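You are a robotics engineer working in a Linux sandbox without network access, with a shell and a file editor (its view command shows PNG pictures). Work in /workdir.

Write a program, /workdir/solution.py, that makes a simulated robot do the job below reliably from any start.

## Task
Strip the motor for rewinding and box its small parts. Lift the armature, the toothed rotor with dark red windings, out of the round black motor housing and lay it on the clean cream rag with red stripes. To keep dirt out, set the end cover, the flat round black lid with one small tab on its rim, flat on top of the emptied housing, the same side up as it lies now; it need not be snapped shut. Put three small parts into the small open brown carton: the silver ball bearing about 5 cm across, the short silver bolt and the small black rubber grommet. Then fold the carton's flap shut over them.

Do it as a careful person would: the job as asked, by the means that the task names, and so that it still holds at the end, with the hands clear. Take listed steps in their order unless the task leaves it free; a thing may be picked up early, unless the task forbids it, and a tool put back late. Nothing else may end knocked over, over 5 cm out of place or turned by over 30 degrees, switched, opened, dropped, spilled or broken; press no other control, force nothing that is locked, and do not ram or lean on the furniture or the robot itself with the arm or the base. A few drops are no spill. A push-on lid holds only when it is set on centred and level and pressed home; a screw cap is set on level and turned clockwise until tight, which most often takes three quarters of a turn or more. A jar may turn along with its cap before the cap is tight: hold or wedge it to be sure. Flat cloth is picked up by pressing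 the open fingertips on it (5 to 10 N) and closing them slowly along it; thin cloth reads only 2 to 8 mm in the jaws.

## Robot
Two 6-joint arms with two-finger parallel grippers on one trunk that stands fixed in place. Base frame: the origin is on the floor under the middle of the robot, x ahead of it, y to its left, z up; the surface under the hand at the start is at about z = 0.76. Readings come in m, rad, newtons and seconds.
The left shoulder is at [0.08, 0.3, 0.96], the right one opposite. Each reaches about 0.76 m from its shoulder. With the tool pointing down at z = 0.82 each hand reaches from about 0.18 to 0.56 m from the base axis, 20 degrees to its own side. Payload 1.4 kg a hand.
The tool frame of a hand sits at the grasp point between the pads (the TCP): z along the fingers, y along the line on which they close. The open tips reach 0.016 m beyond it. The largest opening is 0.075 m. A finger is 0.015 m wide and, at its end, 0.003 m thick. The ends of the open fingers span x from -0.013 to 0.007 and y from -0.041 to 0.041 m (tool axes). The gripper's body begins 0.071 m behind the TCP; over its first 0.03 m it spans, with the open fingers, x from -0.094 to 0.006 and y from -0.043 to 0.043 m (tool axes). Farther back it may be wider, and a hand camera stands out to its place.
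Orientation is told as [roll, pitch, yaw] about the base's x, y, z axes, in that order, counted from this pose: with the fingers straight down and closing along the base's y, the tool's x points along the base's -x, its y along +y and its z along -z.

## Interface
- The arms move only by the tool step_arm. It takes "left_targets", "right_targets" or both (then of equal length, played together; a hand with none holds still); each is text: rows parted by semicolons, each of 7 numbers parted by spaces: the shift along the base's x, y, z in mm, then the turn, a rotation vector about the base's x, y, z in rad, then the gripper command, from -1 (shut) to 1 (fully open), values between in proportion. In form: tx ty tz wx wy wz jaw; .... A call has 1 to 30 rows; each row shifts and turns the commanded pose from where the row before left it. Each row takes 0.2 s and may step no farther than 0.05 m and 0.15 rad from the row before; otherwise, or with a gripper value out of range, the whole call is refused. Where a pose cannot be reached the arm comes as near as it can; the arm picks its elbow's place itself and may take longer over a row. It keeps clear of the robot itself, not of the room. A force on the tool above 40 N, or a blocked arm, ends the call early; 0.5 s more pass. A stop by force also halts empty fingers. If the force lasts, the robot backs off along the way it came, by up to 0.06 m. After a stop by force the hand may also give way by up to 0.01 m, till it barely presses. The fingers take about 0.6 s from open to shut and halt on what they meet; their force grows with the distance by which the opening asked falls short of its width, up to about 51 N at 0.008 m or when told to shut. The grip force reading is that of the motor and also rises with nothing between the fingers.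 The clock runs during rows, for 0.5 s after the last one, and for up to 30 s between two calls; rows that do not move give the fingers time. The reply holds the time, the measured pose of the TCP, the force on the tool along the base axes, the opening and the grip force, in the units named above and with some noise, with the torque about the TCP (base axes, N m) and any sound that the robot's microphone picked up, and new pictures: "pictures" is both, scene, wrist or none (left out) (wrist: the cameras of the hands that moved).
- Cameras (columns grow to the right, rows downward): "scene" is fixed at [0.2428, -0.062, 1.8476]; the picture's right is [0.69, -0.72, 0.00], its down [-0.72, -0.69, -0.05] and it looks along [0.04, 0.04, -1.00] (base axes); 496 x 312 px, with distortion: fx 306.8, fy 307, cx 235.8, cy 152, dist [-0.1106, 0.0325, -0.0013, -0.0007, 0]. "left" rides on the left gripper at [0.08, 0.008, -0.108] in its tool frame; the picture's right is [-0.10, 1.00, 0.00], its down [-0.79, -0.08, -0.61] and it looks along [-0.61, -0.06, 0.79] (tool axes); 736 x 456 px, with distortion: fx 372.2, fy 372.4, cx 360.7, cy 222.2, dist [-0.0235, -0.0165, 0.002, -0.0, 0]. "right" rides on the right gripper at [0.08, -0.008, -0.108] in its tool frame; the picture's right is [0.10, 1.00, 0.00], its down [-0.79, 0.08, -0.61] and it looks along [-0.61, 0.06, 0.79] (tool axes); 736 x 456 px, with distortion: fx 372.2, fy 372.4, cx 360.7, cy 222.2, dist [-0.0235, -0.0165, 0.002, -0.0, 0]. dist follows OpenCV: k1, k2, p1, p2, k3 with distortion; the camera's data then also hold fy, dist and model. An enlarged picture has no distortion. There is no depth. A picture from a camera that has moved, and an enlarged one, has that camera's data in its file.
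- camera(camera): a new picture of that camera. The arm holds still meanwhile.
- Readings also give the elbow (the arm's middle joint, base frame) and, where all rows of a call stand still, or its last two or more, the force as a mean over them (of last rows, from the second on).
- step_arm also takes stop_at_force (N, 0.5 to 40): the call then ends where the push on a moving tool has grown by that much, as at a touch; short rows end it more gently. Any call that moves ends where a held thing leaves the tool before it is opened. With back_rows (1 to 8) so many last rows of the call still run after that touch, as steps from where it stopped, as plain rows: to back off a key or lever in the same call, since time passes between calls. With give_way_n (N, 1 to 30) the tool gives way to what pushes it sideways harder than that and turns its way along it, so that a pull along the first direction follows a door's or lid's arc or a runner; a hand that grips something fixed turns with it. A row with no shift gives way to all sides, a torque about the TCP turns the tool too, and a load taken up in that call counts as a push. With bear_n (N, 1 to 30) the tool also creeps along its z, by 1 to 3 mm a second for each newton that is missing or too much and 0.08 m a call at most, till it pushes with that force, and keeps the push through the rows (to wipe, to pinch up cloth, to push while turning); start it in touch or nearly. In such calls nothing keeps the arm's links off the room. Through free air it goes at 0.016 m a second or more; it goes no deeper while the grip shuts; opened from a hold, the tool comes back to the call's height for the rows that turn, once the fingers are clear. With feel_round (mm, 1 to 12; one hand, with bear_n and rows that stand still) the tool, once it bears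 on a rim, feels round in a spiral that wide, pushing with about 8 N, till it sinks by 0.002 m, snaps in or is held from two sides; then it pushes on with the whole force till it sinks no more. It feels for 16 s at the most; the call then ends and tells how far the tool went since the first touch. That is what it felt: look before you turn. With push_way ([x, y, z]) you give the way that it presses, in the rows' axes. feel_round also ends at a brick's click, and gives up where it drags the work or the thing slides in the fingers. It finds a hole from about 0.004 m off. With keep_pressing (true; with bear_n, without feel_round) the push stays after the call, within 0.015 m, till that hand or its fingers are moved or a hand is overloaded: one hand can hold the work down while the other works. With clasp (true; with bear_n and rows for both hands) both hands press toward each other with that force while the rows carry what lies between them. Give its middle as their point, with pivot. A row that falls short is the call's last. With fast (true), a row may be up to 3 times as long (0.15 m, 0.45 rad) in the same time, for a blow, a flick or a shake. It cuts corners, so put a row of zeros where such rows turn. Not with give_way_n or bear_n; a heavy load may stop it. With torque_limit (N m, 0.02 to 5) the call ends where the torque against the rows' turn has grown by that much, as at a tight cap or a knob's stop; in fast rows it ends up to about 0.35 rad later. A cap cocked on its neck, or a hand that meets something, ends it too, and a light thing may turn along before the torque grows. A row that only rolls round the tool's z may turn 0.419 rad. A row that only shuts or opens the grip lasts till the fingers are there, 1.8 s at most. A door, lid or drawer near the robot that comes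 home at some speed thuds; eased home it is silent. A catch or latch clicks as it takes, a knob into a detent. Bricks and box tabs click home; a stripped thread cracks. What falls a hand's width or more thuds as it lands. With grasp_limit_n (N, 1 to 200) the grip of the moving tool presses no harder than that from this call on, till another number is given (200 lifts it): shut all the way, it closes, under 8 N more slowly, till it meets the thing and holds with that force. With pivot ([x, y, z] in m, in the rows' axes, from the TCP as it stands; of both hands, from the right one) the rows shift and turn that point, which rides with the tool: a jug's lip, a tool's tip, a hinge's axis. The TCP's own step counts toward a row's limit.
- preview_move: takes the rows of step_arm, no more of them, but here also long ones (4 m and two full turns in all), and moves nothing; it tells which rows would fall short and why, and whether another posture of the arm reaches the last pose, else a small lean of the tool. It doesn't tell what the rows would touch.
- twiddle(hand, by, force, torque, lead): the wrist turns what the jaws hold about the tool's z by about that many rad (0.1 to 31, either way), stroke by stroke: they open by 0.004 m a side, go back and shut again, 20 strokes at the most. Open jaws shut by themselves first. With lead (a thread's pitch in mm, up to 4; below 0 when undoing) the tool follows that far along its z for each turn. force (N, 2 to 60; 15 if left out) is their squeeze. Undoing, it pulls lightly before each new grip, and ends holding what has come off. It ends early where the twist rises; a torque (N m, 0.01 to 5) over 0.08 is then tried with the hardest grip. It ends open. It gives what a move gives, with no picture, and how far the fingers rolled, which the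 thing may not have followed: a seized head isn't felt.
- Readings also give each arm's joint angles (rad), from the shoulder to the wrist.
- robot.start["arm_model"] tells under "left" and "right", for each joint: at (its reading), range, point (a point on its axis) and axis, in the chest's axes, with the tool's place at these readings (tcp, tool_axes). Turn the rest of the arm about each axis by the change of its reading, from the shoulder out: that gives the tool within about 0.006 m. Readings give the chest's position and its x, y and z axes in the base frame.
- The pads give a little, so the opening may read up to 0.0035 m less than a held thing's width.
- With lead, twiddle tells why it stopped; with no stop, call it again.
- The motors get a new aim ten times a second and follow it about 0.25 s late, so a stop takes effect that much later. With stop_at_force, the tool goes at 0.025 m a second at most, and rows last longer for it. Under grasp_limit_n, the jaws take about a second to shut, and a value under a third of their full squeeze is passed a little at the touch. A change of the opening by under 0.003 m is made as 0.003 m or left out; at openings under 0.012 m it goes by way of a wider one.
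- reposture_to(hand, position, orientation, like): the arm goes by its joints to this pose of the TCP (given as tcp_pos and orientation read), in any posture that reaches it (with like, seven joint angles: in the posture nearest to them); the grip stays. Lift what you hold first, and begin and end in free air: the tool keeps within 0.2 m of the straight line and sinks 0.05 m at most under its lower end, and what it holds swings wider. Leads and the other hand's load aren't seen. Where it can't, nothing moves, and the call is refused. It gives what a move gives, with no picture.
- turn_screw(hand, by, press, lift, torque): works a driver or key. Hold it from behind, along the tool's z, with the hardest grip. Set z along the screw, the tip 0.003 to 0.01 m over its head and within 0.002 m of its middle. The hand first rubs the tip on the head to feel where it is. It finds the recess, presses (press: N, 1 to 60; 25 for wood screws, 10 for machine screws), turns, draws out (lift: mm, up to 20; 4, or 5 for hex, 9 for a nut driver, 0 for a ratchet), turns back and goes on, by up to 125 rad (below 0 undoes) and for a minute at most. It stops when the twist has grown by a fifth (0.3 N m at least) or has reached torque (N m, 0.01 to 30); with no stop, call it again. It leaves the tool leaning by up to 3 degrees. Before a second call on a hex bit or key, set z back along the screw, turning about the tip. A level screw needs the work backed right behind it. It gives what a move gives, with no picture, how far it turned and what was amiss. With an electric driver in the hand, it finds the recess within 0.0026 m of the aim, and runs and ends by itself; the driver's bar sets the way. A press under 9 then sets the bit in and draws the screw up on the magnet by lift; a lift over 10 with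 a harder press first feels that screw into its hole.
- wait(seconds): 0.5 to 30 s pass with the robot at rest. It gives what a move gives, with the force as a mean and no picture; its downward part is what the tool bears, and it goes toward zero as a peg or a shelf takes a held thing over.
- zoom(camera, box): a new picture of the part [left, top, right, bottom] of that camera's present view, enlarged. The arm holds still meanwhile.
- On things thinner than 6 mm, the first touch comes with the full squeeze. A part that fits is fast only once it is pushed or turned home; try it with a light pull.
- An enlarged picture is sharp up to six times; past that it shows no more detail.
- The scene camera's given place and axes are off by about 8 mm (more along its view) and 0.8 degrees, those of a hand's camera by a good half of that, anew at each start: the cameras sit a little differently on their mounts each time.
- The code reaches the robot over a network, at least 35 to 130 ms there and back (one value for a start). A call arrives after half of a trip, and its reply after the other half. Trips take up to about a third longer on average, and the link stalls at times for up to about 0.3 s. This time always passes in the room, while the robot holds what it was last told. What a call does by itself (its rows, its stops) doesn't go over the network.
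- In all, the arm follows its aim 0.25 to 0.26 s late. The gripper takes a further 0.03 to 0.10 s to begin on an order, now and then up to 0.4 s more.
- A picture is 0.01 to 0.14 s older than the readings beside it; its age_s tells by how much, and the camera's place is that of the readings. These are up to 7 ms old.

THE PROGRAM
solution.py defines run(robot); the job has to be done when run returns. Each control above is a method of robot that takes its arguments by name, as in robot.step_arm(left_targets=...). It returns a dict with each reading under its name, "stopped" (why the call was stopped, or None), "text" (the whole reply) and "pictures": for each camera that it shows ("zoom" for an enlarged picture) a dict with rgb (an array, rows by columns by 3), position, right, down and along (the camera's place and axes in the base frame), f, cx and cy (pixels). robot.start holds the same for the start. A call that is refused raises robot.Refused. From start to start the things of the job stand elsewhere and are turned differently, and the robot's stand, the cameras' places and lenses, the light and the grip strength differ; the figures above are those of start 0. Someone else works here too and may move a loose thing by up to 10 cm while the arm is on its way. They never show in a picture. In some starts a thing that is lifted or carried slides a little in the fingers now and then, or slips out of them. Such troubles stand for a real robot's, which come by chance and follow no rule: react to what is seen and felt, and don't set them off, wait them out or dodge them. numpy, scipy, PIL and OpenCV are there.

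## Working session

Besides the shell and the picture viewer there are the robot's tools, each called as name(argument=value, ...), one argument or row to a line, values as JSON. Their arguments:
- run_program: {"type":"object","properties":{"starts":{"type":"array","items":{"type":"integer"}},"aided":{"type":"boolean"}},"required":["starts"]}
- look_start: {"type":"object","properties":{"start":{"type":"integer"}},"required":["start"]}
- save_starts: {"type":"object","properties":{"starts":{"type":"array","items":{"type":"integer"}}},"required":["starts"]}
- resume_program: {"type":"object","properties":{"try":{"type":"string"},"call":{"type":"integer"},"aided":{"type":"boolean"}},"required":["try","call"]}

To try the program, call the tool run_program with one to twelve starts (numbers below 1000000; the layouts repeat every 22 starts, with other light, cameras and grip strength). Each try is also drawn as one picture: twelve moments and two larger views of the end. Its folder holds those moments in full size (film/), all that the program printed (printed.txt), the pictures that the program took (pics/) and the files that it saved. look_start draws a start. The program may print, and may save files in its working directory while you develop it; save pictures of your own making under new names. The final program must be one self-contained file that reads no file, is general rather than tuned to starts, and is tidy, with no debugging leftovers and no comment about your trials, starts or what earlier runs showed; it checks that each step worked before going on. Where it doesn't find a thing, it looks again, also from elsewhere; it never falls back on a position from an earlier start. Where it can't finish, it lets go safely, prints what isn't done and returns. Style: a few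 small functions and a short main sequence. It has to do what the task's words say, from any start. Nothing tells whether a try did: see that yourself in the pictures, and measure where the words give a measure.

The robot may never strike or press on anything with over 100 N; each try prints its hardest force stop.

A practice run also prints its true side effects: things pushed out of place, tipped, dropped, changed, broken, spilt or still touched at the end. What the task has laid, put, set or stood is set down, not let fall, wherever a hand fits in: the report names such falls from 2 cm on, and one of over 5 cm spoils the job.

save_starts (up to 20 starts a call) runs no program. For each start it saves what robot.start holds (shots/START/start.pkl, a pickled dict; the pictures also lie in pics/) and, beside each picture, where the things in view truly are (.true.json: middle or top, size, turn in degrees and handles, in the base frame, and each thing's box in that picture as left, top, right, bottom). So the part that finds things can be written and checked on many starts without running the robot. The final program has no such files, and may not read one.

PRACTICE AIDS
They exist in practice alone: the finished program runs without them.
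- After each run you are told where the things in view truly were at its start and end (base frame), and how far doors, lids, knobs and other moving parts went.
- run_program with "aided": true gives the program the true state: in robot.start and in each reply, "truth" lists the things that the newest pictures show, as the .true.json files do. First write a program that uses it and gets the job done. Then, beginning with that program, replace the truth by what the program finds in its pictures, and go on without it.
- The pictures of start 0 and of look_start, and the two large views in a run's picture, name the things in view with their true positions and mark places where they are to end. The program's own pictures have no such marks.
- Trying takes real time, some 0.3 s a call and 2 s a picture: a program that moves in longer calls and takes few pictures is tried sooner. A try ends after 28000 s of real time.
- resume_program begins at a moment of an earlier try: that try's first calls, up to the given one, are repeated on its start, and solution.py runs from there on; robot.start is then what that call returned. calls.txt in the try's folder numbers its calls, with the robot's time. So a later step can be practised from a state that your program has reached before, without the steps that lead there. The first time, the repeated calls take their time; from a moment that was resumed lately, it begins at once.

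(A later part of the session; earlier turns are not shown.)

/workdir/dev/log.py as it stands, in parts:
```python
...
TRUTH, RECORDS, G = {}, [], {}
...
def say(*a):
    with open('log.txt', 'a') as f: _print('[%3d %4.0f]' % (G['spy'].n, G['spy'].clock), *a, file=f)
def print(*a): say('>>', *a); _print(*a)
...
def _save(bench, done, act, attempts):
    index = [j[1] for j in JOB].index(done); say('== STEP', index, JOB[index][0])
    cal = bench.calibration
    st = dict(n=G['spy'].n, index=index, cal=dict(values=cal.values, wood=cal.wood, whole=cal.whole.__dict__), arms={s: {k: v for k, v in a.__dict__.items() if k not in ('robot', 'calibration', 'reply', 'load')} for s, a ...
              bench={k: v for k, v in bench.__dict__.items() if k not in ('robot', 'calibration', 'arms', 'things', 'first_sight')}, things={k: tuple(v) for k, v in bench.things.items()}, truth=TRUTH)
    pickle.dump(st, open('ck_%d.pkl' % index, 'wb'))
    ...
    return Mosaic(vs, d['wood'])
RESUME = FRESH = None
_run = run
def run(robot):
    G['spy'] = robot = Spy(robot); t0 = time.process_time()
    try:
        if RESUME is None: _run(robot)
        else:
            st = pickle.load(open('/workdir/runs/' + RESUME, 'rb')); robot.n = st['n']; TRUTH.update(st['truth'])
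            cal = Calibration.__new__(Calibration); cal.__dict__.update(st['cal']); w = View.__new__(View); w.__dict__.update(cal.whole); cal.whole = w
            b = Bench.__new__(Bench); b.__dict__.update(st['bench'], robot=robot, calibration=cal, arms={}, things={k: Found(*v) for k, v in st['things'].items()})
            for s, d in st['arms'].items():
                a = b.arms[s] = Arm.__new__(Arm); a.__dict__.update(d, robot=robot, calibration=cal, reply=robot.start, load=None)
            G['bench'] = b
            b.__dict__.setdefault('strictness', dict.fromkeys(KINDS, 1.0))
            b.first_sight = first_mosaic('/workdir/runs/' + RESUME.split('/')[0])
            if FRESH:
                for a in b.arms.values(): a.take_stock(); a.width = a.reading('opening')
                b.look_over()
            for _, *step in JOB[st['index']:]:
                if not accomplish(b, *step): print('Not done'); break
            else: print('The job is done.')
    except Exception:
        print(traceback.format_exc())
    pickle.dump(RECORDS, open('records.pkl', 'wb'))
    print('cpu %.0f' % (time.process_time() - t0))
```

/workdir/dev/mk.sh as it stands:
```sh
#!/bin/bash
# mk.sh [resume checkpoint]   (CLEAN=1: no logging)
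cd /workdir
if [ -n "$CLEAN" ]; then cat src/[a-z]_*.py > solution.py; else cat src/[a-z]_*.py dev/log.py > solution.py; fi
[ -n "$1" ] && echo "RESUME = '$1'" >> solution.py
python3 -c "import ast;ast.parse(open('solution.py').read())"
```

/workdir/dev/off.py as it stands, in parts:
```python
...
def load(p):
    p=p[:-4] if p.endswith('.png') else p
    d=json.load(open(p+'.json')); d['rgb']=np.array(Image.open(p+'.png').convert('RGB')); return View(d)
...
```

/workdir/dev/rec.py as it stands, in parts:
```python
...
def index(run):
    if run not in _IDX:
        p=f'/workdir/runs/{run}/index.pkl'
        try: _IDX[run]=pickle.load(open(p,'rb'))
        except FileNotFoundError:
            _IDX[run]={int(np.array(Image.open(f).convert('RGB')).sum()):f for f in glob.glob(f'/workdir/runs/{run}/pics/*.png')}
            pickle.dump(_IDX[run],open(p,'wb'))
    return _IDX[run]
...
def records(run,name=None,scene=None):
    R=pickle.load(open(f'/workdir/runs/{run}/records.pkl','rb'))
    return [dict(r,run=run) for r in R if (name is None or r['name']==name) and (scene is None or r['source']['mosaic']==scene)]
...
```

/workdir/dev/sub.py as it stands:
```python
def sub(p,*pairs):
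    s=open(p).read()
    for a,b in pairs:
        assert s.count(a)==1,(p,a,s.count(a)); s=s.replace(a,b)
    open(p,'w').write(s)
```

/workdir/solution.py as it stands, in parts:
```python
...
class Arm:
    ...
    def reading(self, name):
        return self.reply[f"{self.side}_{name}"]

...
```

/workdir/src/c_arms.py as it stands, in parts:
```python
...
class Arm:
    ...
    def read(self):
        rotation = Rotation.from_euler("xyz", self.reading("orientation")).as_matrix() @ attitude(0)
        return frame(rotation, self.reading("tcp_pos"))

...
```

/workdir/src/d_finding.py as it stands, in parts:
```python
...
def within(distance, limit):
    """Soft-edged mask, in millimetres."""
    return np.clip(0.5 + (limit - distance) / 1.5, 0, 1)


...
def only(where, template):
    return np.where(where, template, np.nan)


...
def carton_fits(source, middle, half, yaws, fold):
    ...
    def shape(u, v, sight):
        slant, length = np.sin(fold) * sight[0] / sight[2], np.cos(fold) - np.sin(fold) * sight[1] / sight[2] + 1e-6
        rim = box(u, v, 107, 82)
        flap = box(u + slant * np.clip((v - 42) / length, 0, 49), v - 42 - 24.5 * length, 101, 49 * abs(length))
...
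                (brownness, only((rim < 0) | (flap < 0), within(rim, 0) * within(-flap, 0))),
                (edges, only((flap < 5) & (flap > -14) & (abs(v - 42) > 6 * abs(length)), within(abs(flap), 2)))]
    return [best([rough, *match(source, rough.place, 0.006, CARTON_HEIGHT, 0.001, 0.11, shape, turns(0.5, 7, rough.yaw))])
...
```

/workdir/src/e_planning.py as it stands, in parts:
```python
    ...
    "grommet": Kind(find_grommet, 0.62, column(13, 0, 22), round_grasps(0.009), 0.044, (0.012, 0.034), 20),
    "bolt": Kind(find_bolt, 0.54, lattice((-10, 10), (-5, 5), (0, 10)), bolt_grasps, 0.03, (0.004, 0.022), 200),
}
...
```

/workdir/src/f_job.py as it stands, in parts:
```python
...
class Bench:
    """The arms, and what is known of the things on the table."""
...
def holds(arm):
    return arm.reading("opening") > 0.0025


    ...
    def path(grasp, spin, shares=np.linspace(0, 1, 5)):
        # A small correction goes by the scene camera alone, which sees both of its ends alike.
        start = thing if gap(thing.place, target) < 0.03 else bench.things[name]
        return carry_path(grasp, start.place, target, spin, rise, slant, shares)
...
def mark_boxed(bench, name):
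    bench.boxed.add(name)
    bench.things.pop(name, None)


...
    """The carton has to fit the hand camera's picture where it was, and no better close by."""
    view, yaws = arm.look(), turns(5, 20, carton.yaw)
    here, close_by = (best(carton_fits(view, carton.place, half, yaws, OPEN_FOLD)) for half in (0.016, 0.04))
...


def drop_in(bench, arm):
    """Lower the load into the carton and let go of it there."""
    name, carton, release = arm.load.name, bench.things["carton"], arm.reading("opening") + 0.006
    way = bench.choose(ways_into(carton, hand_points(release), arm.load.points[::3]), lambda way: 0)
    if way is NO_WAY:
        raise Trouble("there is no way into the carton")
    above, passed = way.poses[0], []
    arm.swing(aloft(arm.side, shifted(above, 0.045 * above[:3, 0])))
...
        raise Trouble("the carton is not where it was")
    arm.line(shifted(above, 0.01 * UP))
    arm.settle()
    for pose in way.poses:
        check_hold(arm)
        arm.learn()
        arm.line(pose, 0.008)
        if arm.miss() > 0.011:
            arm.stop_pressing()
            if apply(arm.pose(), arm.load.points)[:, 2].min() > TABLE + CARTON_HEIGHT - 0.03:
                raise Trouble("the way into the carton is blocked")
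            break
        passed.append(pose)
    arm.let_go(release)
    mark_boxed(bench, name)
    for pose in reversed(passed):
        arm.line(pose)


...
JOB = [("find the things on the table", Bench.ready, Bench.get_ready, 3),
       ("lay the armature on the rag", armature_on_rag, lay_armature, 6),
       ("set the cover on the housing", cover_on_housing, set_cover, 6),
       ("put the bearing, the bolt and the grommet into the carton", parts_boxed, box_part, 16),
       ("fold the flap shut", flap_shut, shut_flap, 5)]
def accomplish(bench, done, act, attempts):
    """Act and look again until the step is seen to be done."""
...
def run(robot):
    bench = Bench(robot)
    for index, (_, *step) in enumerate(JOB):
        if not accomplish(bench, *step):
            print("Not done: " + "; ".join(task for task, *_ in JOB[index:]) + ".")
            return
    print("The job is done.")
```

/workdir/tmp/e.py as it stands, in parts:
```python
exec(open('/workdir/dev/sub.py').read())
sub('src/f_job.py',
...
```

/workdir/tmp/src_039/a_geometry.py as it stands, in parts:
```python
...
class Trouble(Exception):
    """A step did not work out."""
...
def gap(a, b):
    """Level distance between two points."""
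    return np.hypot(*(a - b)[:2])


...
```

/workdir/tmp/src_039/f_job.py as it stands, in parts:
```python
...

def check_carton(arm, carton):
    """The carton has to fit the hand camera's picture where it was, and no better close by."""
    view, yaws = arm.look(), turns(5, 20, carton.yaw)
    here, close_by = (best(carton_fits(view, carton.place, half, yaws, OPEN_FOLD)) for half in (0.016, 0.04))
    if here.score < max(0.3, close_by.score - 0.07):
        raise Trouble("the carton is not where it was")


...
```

```bash
cd /workdir && python3 - <<'E'
exec(open('/workdir/dev/sub.py').read())
sub('/workdir/src/d_finding.py',('''        return [(specks, only((rim > -8) & (rim < 1.5), within(abs(rim), 1.7))),
                (edges, only(abs(rim) < 9, within(abs(rim), 2.5))),
''','''        # A hand hides much of the flap from its own camera, so there the rim counts twice.
        rim_again = [(edges, only(abs(rim) < 9, within(abs(rim), 2.5)))] if isinstance(source, View) else []
        return [(specks, only((rim > -8) & (rim < 1.5), within(abs(rim), 1.7))), *rim_again,
'''))
sub('/workdir/src/f_job.py',('''def check_carton(arm, carton):
    """The carton has to fit the hand camera's picture where it was, and no better close by."""
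''','''def carton_in_place(arm, carton):
    """The carton has to fit the hand camera's picture where it was, and no better close by."""
'''),
('''    if here.score < max(0.3, close_by.score - 0.07):
        raise Trouble("the carton is not where it was")
''','''    return here.score > max(0.26, close_by.score - 0.07)
'''),
('''    check_carton(arm, carton)
''','''    if not carton_in_place(arm, carton):
        bench.tried.append(above)
        raise Trouble("the carton is not where it was")
'''))
E
sed -n '/^def carton_fits/,/^def find_carton/p' src/d_finding.py; sed -n '/^def drop_in/,/^def recover/p' src/f_job.py; grep -n "bolt (all|near)\|all \[" runs/036_start150/log.txt | sed -n 1,3p >/dev/null; sed -n '255p;256p;273p' runs/036_start150/calls.txt
```

```text
def carton_fits(source, middle, half, yaws, fold):
    """The carton near a place, with its flap to the left of the yaw and folded up by this angle."""
    def shape(u, v, sight):
        slant, length = np.sin(fold) * sight[0] / sight[2], np.cos(fold) - np.sin(fold) * sight[1] / sight[2] + 1e-6
        rim = box(u, v, 107, 82)
        flap = box(u + slant * np.clip((v - 42) / length, 0, 49), v - 42 - 24.5 * length, 101, 49 * abs(length))
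        # A hand hides much of the flap from its own camera, so there the rim counts twice.
        rim_again = [(edges, only(abs(rim) < 9, within(abs(rim), 2.5)))] if isinstance(source, View) else []
        return [(specks, only((rim > -8) & (rim < 1.5), within(abs(rim), 1.7))), *rim_again,
                (brownness, only((rim < 0) | (flap < 0), within(rim, 0) * within(-flap, 0))),
                (edges, only((flap < 5) & (flap > -14) & (abs(v - 42) > 6 * abs(length)), within(abs(flap), 2)))]
    return [best([rough, *match(source, rough.place, 0.006, CARTON_HEIGHT, 0.001, 0.11, shape, turns(0.5, 7, rough.yaw))])
            for rough in match(source, middle, half, CARTON_HEIGHT, 0.002, 0.11, shape, yaws)]


def find_carton(source, middle, half):
def drop_in(bench, arm):
    """Lower the load into the carton and let go of it there."""
    name, carton, release = arm.load.name, bench.things["carton"], arm.reading("opening") + 0.006
    way = bench.choose(ways_into(carton, hand_points(release), arm.load.points[::3]), lambda way: 0)
    if way is NO_WAY:
        raise Trouble("there is no way into the carton")
    above, passed = way.poses[0], []
    arm.swing(aloft(arm.side, shifted(above, 0.045 * above[:3, 0])))
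    if not carton_in_place(arm, carton):
        bench.tried.append(above)
        raise Trouble("the carton is not where it was")
    arm.line(shifted(above, 0.01 * UP))
    arm.settle()
    for pose in way.poses:
        check_hold(arm)
        arm.learn()
        arm.line(pose, 0.008)
        if arm.miss() > 0.011:
            arm.stop_pressing()
            if apply(arm.pose(), arm.load.points)[:, 2].min() > TABLE + CARTON_HEIGHT - 0.03:
                raise Trouble("the way into the carton is blocked")
            break
        passed.append(pose)
    arm.let_go(release)
    mark_boxed(bench, name)
    for pose in reversed(passed):
        arm.line(pose)


def recover(bench):
255 321.0 s step_arm
256 323.1 s step_arm
273 330.5 s zoom
```

```bash
cd /workdir && python3 - <<'E'
exec(open('/workdir/dev/sub.py').read())
sub('dev/log.py',("RESUME = FRESH = None","RESUME = FRESH = None; BOXED = ()"),("            if FRESH:\n","            for n in BOXED: mark_boxed(b, n)\n            if FRESH:\n"))
sub('src/e_planning.py',("(0.004, 0.022)","(0.0025, 0.022)"))
sub('src/f_job.py',('arm.reading("opening") > 0.0025','arm.reading("opening") > 0.002'))
E
grep -h "jaws 0 ->" runs/03[1367]_*/log.txt runs/04*/log.txt | awk '{for(i=1;i<=NF;i++) if($i=="->") print $(i+1)}' | sort -n | head -20 | tr '\n' ' '
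dev/mk.sh 036_start150/ck_3.pkl && printf "FRESH = True\nBOXED = ('bearing',)\n" >> solution.py
```

```text
0.0 0.0 0.0 0.0 0.0 0.0 0.0 0.0 0.0 0.0 0.0 0.0 0.0 0.0 0.0 0.0 0.0 0.0 0.0042 0.0043 
```

resume_program(
  try="036_start150",
  call=273,
)

```text
start 150: the program ran to its end; ended at 583 s after 199 calls; force stops 0; side effects: none; picture: runs/043_start150/film.png
truly, at the start (base frame, m): motor armature middle [0.48, 0.23, 0.797], turned -90.0 degrees; clean cream rag middle [0.423, 0.438, 0.761], its own corners [[0.316, 0.535, 0.761], [0.325, 0.338, 0.761], [0.523, 0.345, 0.762], [0.515, 0.542, 0.761]], 100% lying open; motor end cover middle [0.521, 0.05, 0.774], turned -90.0 degrees; motor housing middle [0.48, 0.224, 0.783], turned -90.0 degrees; old bearing middle [0.363, 0.264, 0.767], turned -128.0 degrees; small open carton middle [0.461, -0.19, 0.817], turned -72.0 degrees; rubber grommet middle [0.421, 0.002, 0.771], turned -7.0 degrees; short bolt middle [0.476, 0.121, 0.764], turned 28.0 degrees; carton flap middle [0.525, -0.169, 0.881], turned to 11.7 degrees (shut 180.0, open 0.0); compressor shaft middle [0.654, 0.347, 0.904], turned to -0.0 degrees (shut 0.0, open 360.0); compressor pulley seat middle [0.654, 0.347, 0.863], turned to 0.0 degrees (shut 0.0, open 360.0); air-con compressor middle [0.672, 0.345, 0.833], turned -90.0 degrees; small pry bar middle [0.725, 0.291, 0.767], turned 4.0 degrees; grey screwdriver middle [0.698, 0.061, 0.776], turned -13.0 degrees; extension bar middle [0.698, 0.101, 0.768], turned -22.0 degrees; small spanner middle [0.76, 0.238, 0.765], turned -30.0 degrees
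truly, at the end (base frame, m): motor armature middle [0.418, 0.435, 0.793], turned -90.0 degrees; clean cream rag middle [0.423, 0.438, 0.761], its own corners [[0.316, 0.535, 0.761], [0.325, 0.338, 0.761], [0.523, 0.345, 0.762], [0.515, 0.542, 0.761]], 100% lying open; motor end cover middle [0.488, 0.231, 0.82], turned -92.0 degrees; motor housing middle [0.477, 0.226, 0.783], turned -89.0 degrees; small open carton middle [0.462, -0.19, 0.817], turned -73.0 degrees; short bolt middle [0.452, -0.169, 0.768], turned -75.0 degrees; carton flap middle [0.479, -0.185, 0.876], turned to 180.0 degrees (shut 180.0, open 0.0); vice jaw middle [0.43, -0.718, 0.83], slid to -0.0 (shut 0.0, open 0.08); vice screw bar middle [0.43, -0.793, 0.806], turned to -0.0 degrees (shut 0.0, open 200.0)
truly, parts that move: carton flap turns from 180 (shut) to 0 (open) degrees: 11.7 at the start, 11.7 to 180 on the way, 180 at the end; compressor shaft turns from 0 (shut) to 360 (open) degrees: -0 at the start, -0 to -0 on the way, -0 at the end; compressor pulley seat turns from 0 (shut) to 360 (open) degrees: 0 at the start, 0 to 0 on the way, 0 at the end; vice jaw slides from 0 (shut) to 80 (open) mm: -0 at the start, -0 to -0 on the way, -0 at the end; vice screw bar turns from 0 (shut) to 200 (open) degrees: -0 at the start, -0 to -0 on the way, -0 at the end
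The job is done.
cpu 75
```

```bash
cd /workdir && cut -c1-170 runs/043_start150/log.txt | head -36
```

```text
[173    0]    scene bolt near []
[173    0]    all bolt 1  0.60 (445,144) 7 
[173    0] == STEP 3 put the bearing, the bolt and the grommet into the carton
[174    0] way right cost 1.88 slope 0.65 detail None joints [ 0.85  1.    1.25  0.24  0.04 -0.05]
[175    0] way left cost 1.08 slope 0.20 detail 0.0 joints [-0.58  0.73  1.72  0.68  0.2   1.65]
[176    0] way left cost 1.08 slope 0.20 detail 0.0 joints [-0.58  0.73  1.72  0.68  0.2   1.65]
[176    0] PICK bolt
[180  358]    left bolt 0.78 [4 0] 0
[183  361]    left bolt 0.79 [1 1] 0
[189  368] touch miss [0.5 0.7 0.9] [-0.1  0.2  0. ] steps 2 [-0.5  0.1 -1.2] [-0.1, -0.1, 1.8] [-3.2, 1.1, 4.9]
[190  369] jaws 0 -> 0.0096 58.3 miss [ 0.  -0.3  1.6] [ 0.3  0.6 -0.1]
[200  380] touch miss [-0.6  0.8  0.1] [ 0.3  0.1 -0.1] steps 2 [-0.2  1.6 -0.9] [-0.9, 0.6, 0.8] [-3.8, 1.1, 6.9]
[201  382] jaws 0.03 -> 0.0294 0.0 miss [ 0.5 -0.7  0.7] [0.1 0.6 0.1]
[221  394] way right cost 0.13 slope 0.20 detail None joints [ 0.87  1.12  0.9   0.93 -0.04  0.21]
[221  394] PICK bolt
[224  411]    right bolt 0.75 [3 4] 0
[227  414]    right bolt 0.78 [-1 -1] 0
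[233  422] touch miss [1.  1.1 0.6] [ 0.3 -0.1  0.1] steps 2 [ 0.5  1.6 -1.8] [-2.6, -1.1, 1.5] [1.7, 2.9, 5.1]
[234  423] jaws 0 -> 0.0093 58.4 miss [-1.4  1.3  0.9] [ 0.5 -0.2 -0.6]
[237  427] way right cost 0.81 slope 0.20 detail None joints [ 0.22  0.52  1.39  1.22 -0.2   1.51]
[239  432]    right carton 0.54 [ 1 -3] -1
[239  432]    right carton 0.54 [ 1 -3] -1
[248  447] jaws 0.0153 -> 0.015 0.0 miss [-2.4  0.5 -1.7] [0.1 0.5 0. ]
[273  460] way right cost 0.00 slope 0.00 detail None joints [0.57 0.88 1.35 0.91 0.   1.62]
[273  460] PICK grommet
[276  482]    right grommet 0.91 [0 2] 0
[279  485]    right grommet 0.92 [0 0] 0
[286  493] jaws 0 -> 0.0231 16.6 miss [-0.5  0.5 -2.3] [ 0.1 -0.1  0.3]
[289  497] way right cost 0.78 slope 0.30 detail None joints [ 0.23  0.38  1.57  0.89  0.01 -0.05]
[291  502]    right carton 0.41 [ 0 -2] 0
[291  502]    right carton 0.41 [ 0 -2] 0
[299  515] jaws 0.0288 -> 0.0288 0.1 miss [-1.1  0.2 -3.4] [-0.1  0.1  0.1]
[323  528] == STEP 4 fold the flap shut
[324  528] way left cost 0.87 slope 1.00 detail -0.03 joints [-0.58  1.11  1.09  0.07 -0.58 -1.13]
[336  571]    ! heard: thud
[338  573] touch miss [-0.7 -0.2  2.5] [-0.  -0.2 -0.2] steps 2 [ 3.2 -1.3 -1.2] [0.8, 0.1, 2.0] [-1.2, 0.5, 2.9]
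```

```bash
cd /workdir && for f in runs/03[1367]_*/log.txt runs/04*/log.txt; do awk -v f=$f '/STEP 3/{s=1} s&&/(scene|locate) (cover|armature|rag|carton|housing)/{print f, $0}' $f; done | cut -c1-150 | head -20; cat > tmp/s17.py <<'E'
exec(open('/workdir/dev/rec.py').read())
import os
o=[]
for d in sorted(glob.glob('/workdir/runs/03[136]_start*')):
    run=os.path.basename(d)
    if not os.path.exists(d+'/ck_4.pkl'): continue
    h=pickle.load(open(d+'/ck_4.pkl','rb'))['things']['housing'][1]; n3=pickle.load(open(d+'/ck_3.pkl','rb'))['n']
    g=[1000*gap(r['found'][0][1],h) for r in records(run,'cover',True) if r['n']>=n3]; s=[r['found'][0][0] for r in records(run,'cover',True) if r['n']>=n3]
    o.append('%s %.1f-%.1f %.2f'%(run[-3:],min(g),max(g),min(s)))
print(o)
E
python3 tmp/s17.py
```

```text
['110 0.9-0.9 0.80', '111 1.0-1.0 0.72', '112 5.3-5.4 0.74', '113 1.4-1.5 0.79', '114 0.5-0.6 0.79', '115 1.5-1.5 0.73', '116 0.8-0.8 0.67', '118 0.8-0.8 0.69', '119 1.6-1.6 0.83', '120 0.6-0.6 0.75', '121 4.5-4.5 0.83', '123 4.7-4.7 0.73', '124 0.2-0.2 0.77', '125 4.6-4.7 0.71', '126 1.9-1.9 0.74', '127 1.6-1.6 0.80', '128 0.4-0.5 0.73', '129 3.6-3.7 0.74', '130 1.7-1.7 0.75', '131 1.5-1.5 0.75', '134 1.8-1.9 0.71', '139 4.1-4.2 0.71', '142 1.0-1.0 0.72', '143 1.3-1.4 0.72', '145 1.2-1.2 0.75', '146 3.0-3.0 0.73', '147 2.1-2.1 0.75', '148 1.6-1.6 0.80', '149 4.3-4.4 0.71', '151 3.4-3.4 0.72', '152 1.8-1.8 0.73']
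```

```bash
cd /workdir && for f in runs/03[1367]_*/log.txt runs/04*/log.txt; do awk -v f=$f '/PICK/{p=$NF} /jaws 0 ->/{if(!inrec) t=$0} /STOP/{split(f,a,"/"); print a[2], p, substr(t,1,11), substr($0,1,70)}' $f; done | cut -c1-150; grep -h "slipped" runs/03[1367]_*/log.txt | wc -l
```

```text
031_start112 armature [ 88  144]  [ 92  152]    ! STOP stopped in row 9 (left hand): the held thing left
031_start118 cover [126  194]  [127  197]    ! STOP stopped in row 6 (left hand): the held thing left
031_start118 bearing [190  280]  [191  282]    ! STOP stopped in row 6 (right hand): the held thing lef
031_start120 bearing [227  306]  [228  307]    ! STOP stopped in row 5 (right hand): the held thing lef
033_start122 bearing [203  295]  [205  299]    ! STOP stopped in row 7 (right hand): the held thing lef
033_start129 cover [126  185]  [127  187]    ! STOP stopped in row 6 (left hand): the held thing left
033_start129 cover [158  222]  [159  225]    ! STOP stopped in row 6 (left hand): the held thing left
036_start142 bearing [174  223]  [185  244]    ! STOP stopped in row 3 (right hand): the held thing lef
036_start144 bearing [216  284]  [220  290]    ! STOP stopped in row 4 (right hand): the held thing lef
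036_start149 cover [114  173]  [116  177]    ! STOP stopped in row 8 (left hand): the held thing left
036_start151 bolt [232  341]  [235  345]    ! STOP stopped in row 4 (left hand): the held thing left
036_start153 bearing [180  232]  [182  236]    ! STOP stopped in row 9 (right hand): the held thing lef
037_start144 bearing [221  279]  [224  284]    ! STOP stopped in row 8 (right hand): the held thing lef
1
```

```bash
cd /workdir && python3 - <<'E'
exec(open('/workdir/dev/sub.py').read())
sub('src/f_job.py',('''    bench = Bench(robot)
    for index, (_, *step) in enumerate(JOB):
        if not accomplish(bench, *step):
            print("Not done: " + "; ".join(task for task, *_ in JOB[index:]) + ".")
            return
    print("The job is done.")
''','''    """Take the steps in their order; before each one, the earlier ones have to hold still."""
    bench = Bench(robot)
    for stage in range(len(JOB)):
        for task, *step in JOB[:stage + 1]:
            if not accomplish(bench, *step):
                left_over = dict.fromkeys([task] + [later for later, *_ in JOB[stage:]])
                print(f"Not done: {'; '.join(left_over)}.")
                return
    print("The job is done.")
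'''))
sub('dev/log.py',("    index = [j[1] for j in JOB].index(done); say(","    index = [j[1] for j in JOB].index(done)\n    if index <= G.get('stage', -1): return\n    G['stage'] = index; say("))
E
dev/mk.sh && tail -2 solution.py
```

```text
    pickle.dump(RECORDS, open('records.pkl', 'wb'))
    print('cpu %.0f' % (time.process_time() - t0))
```

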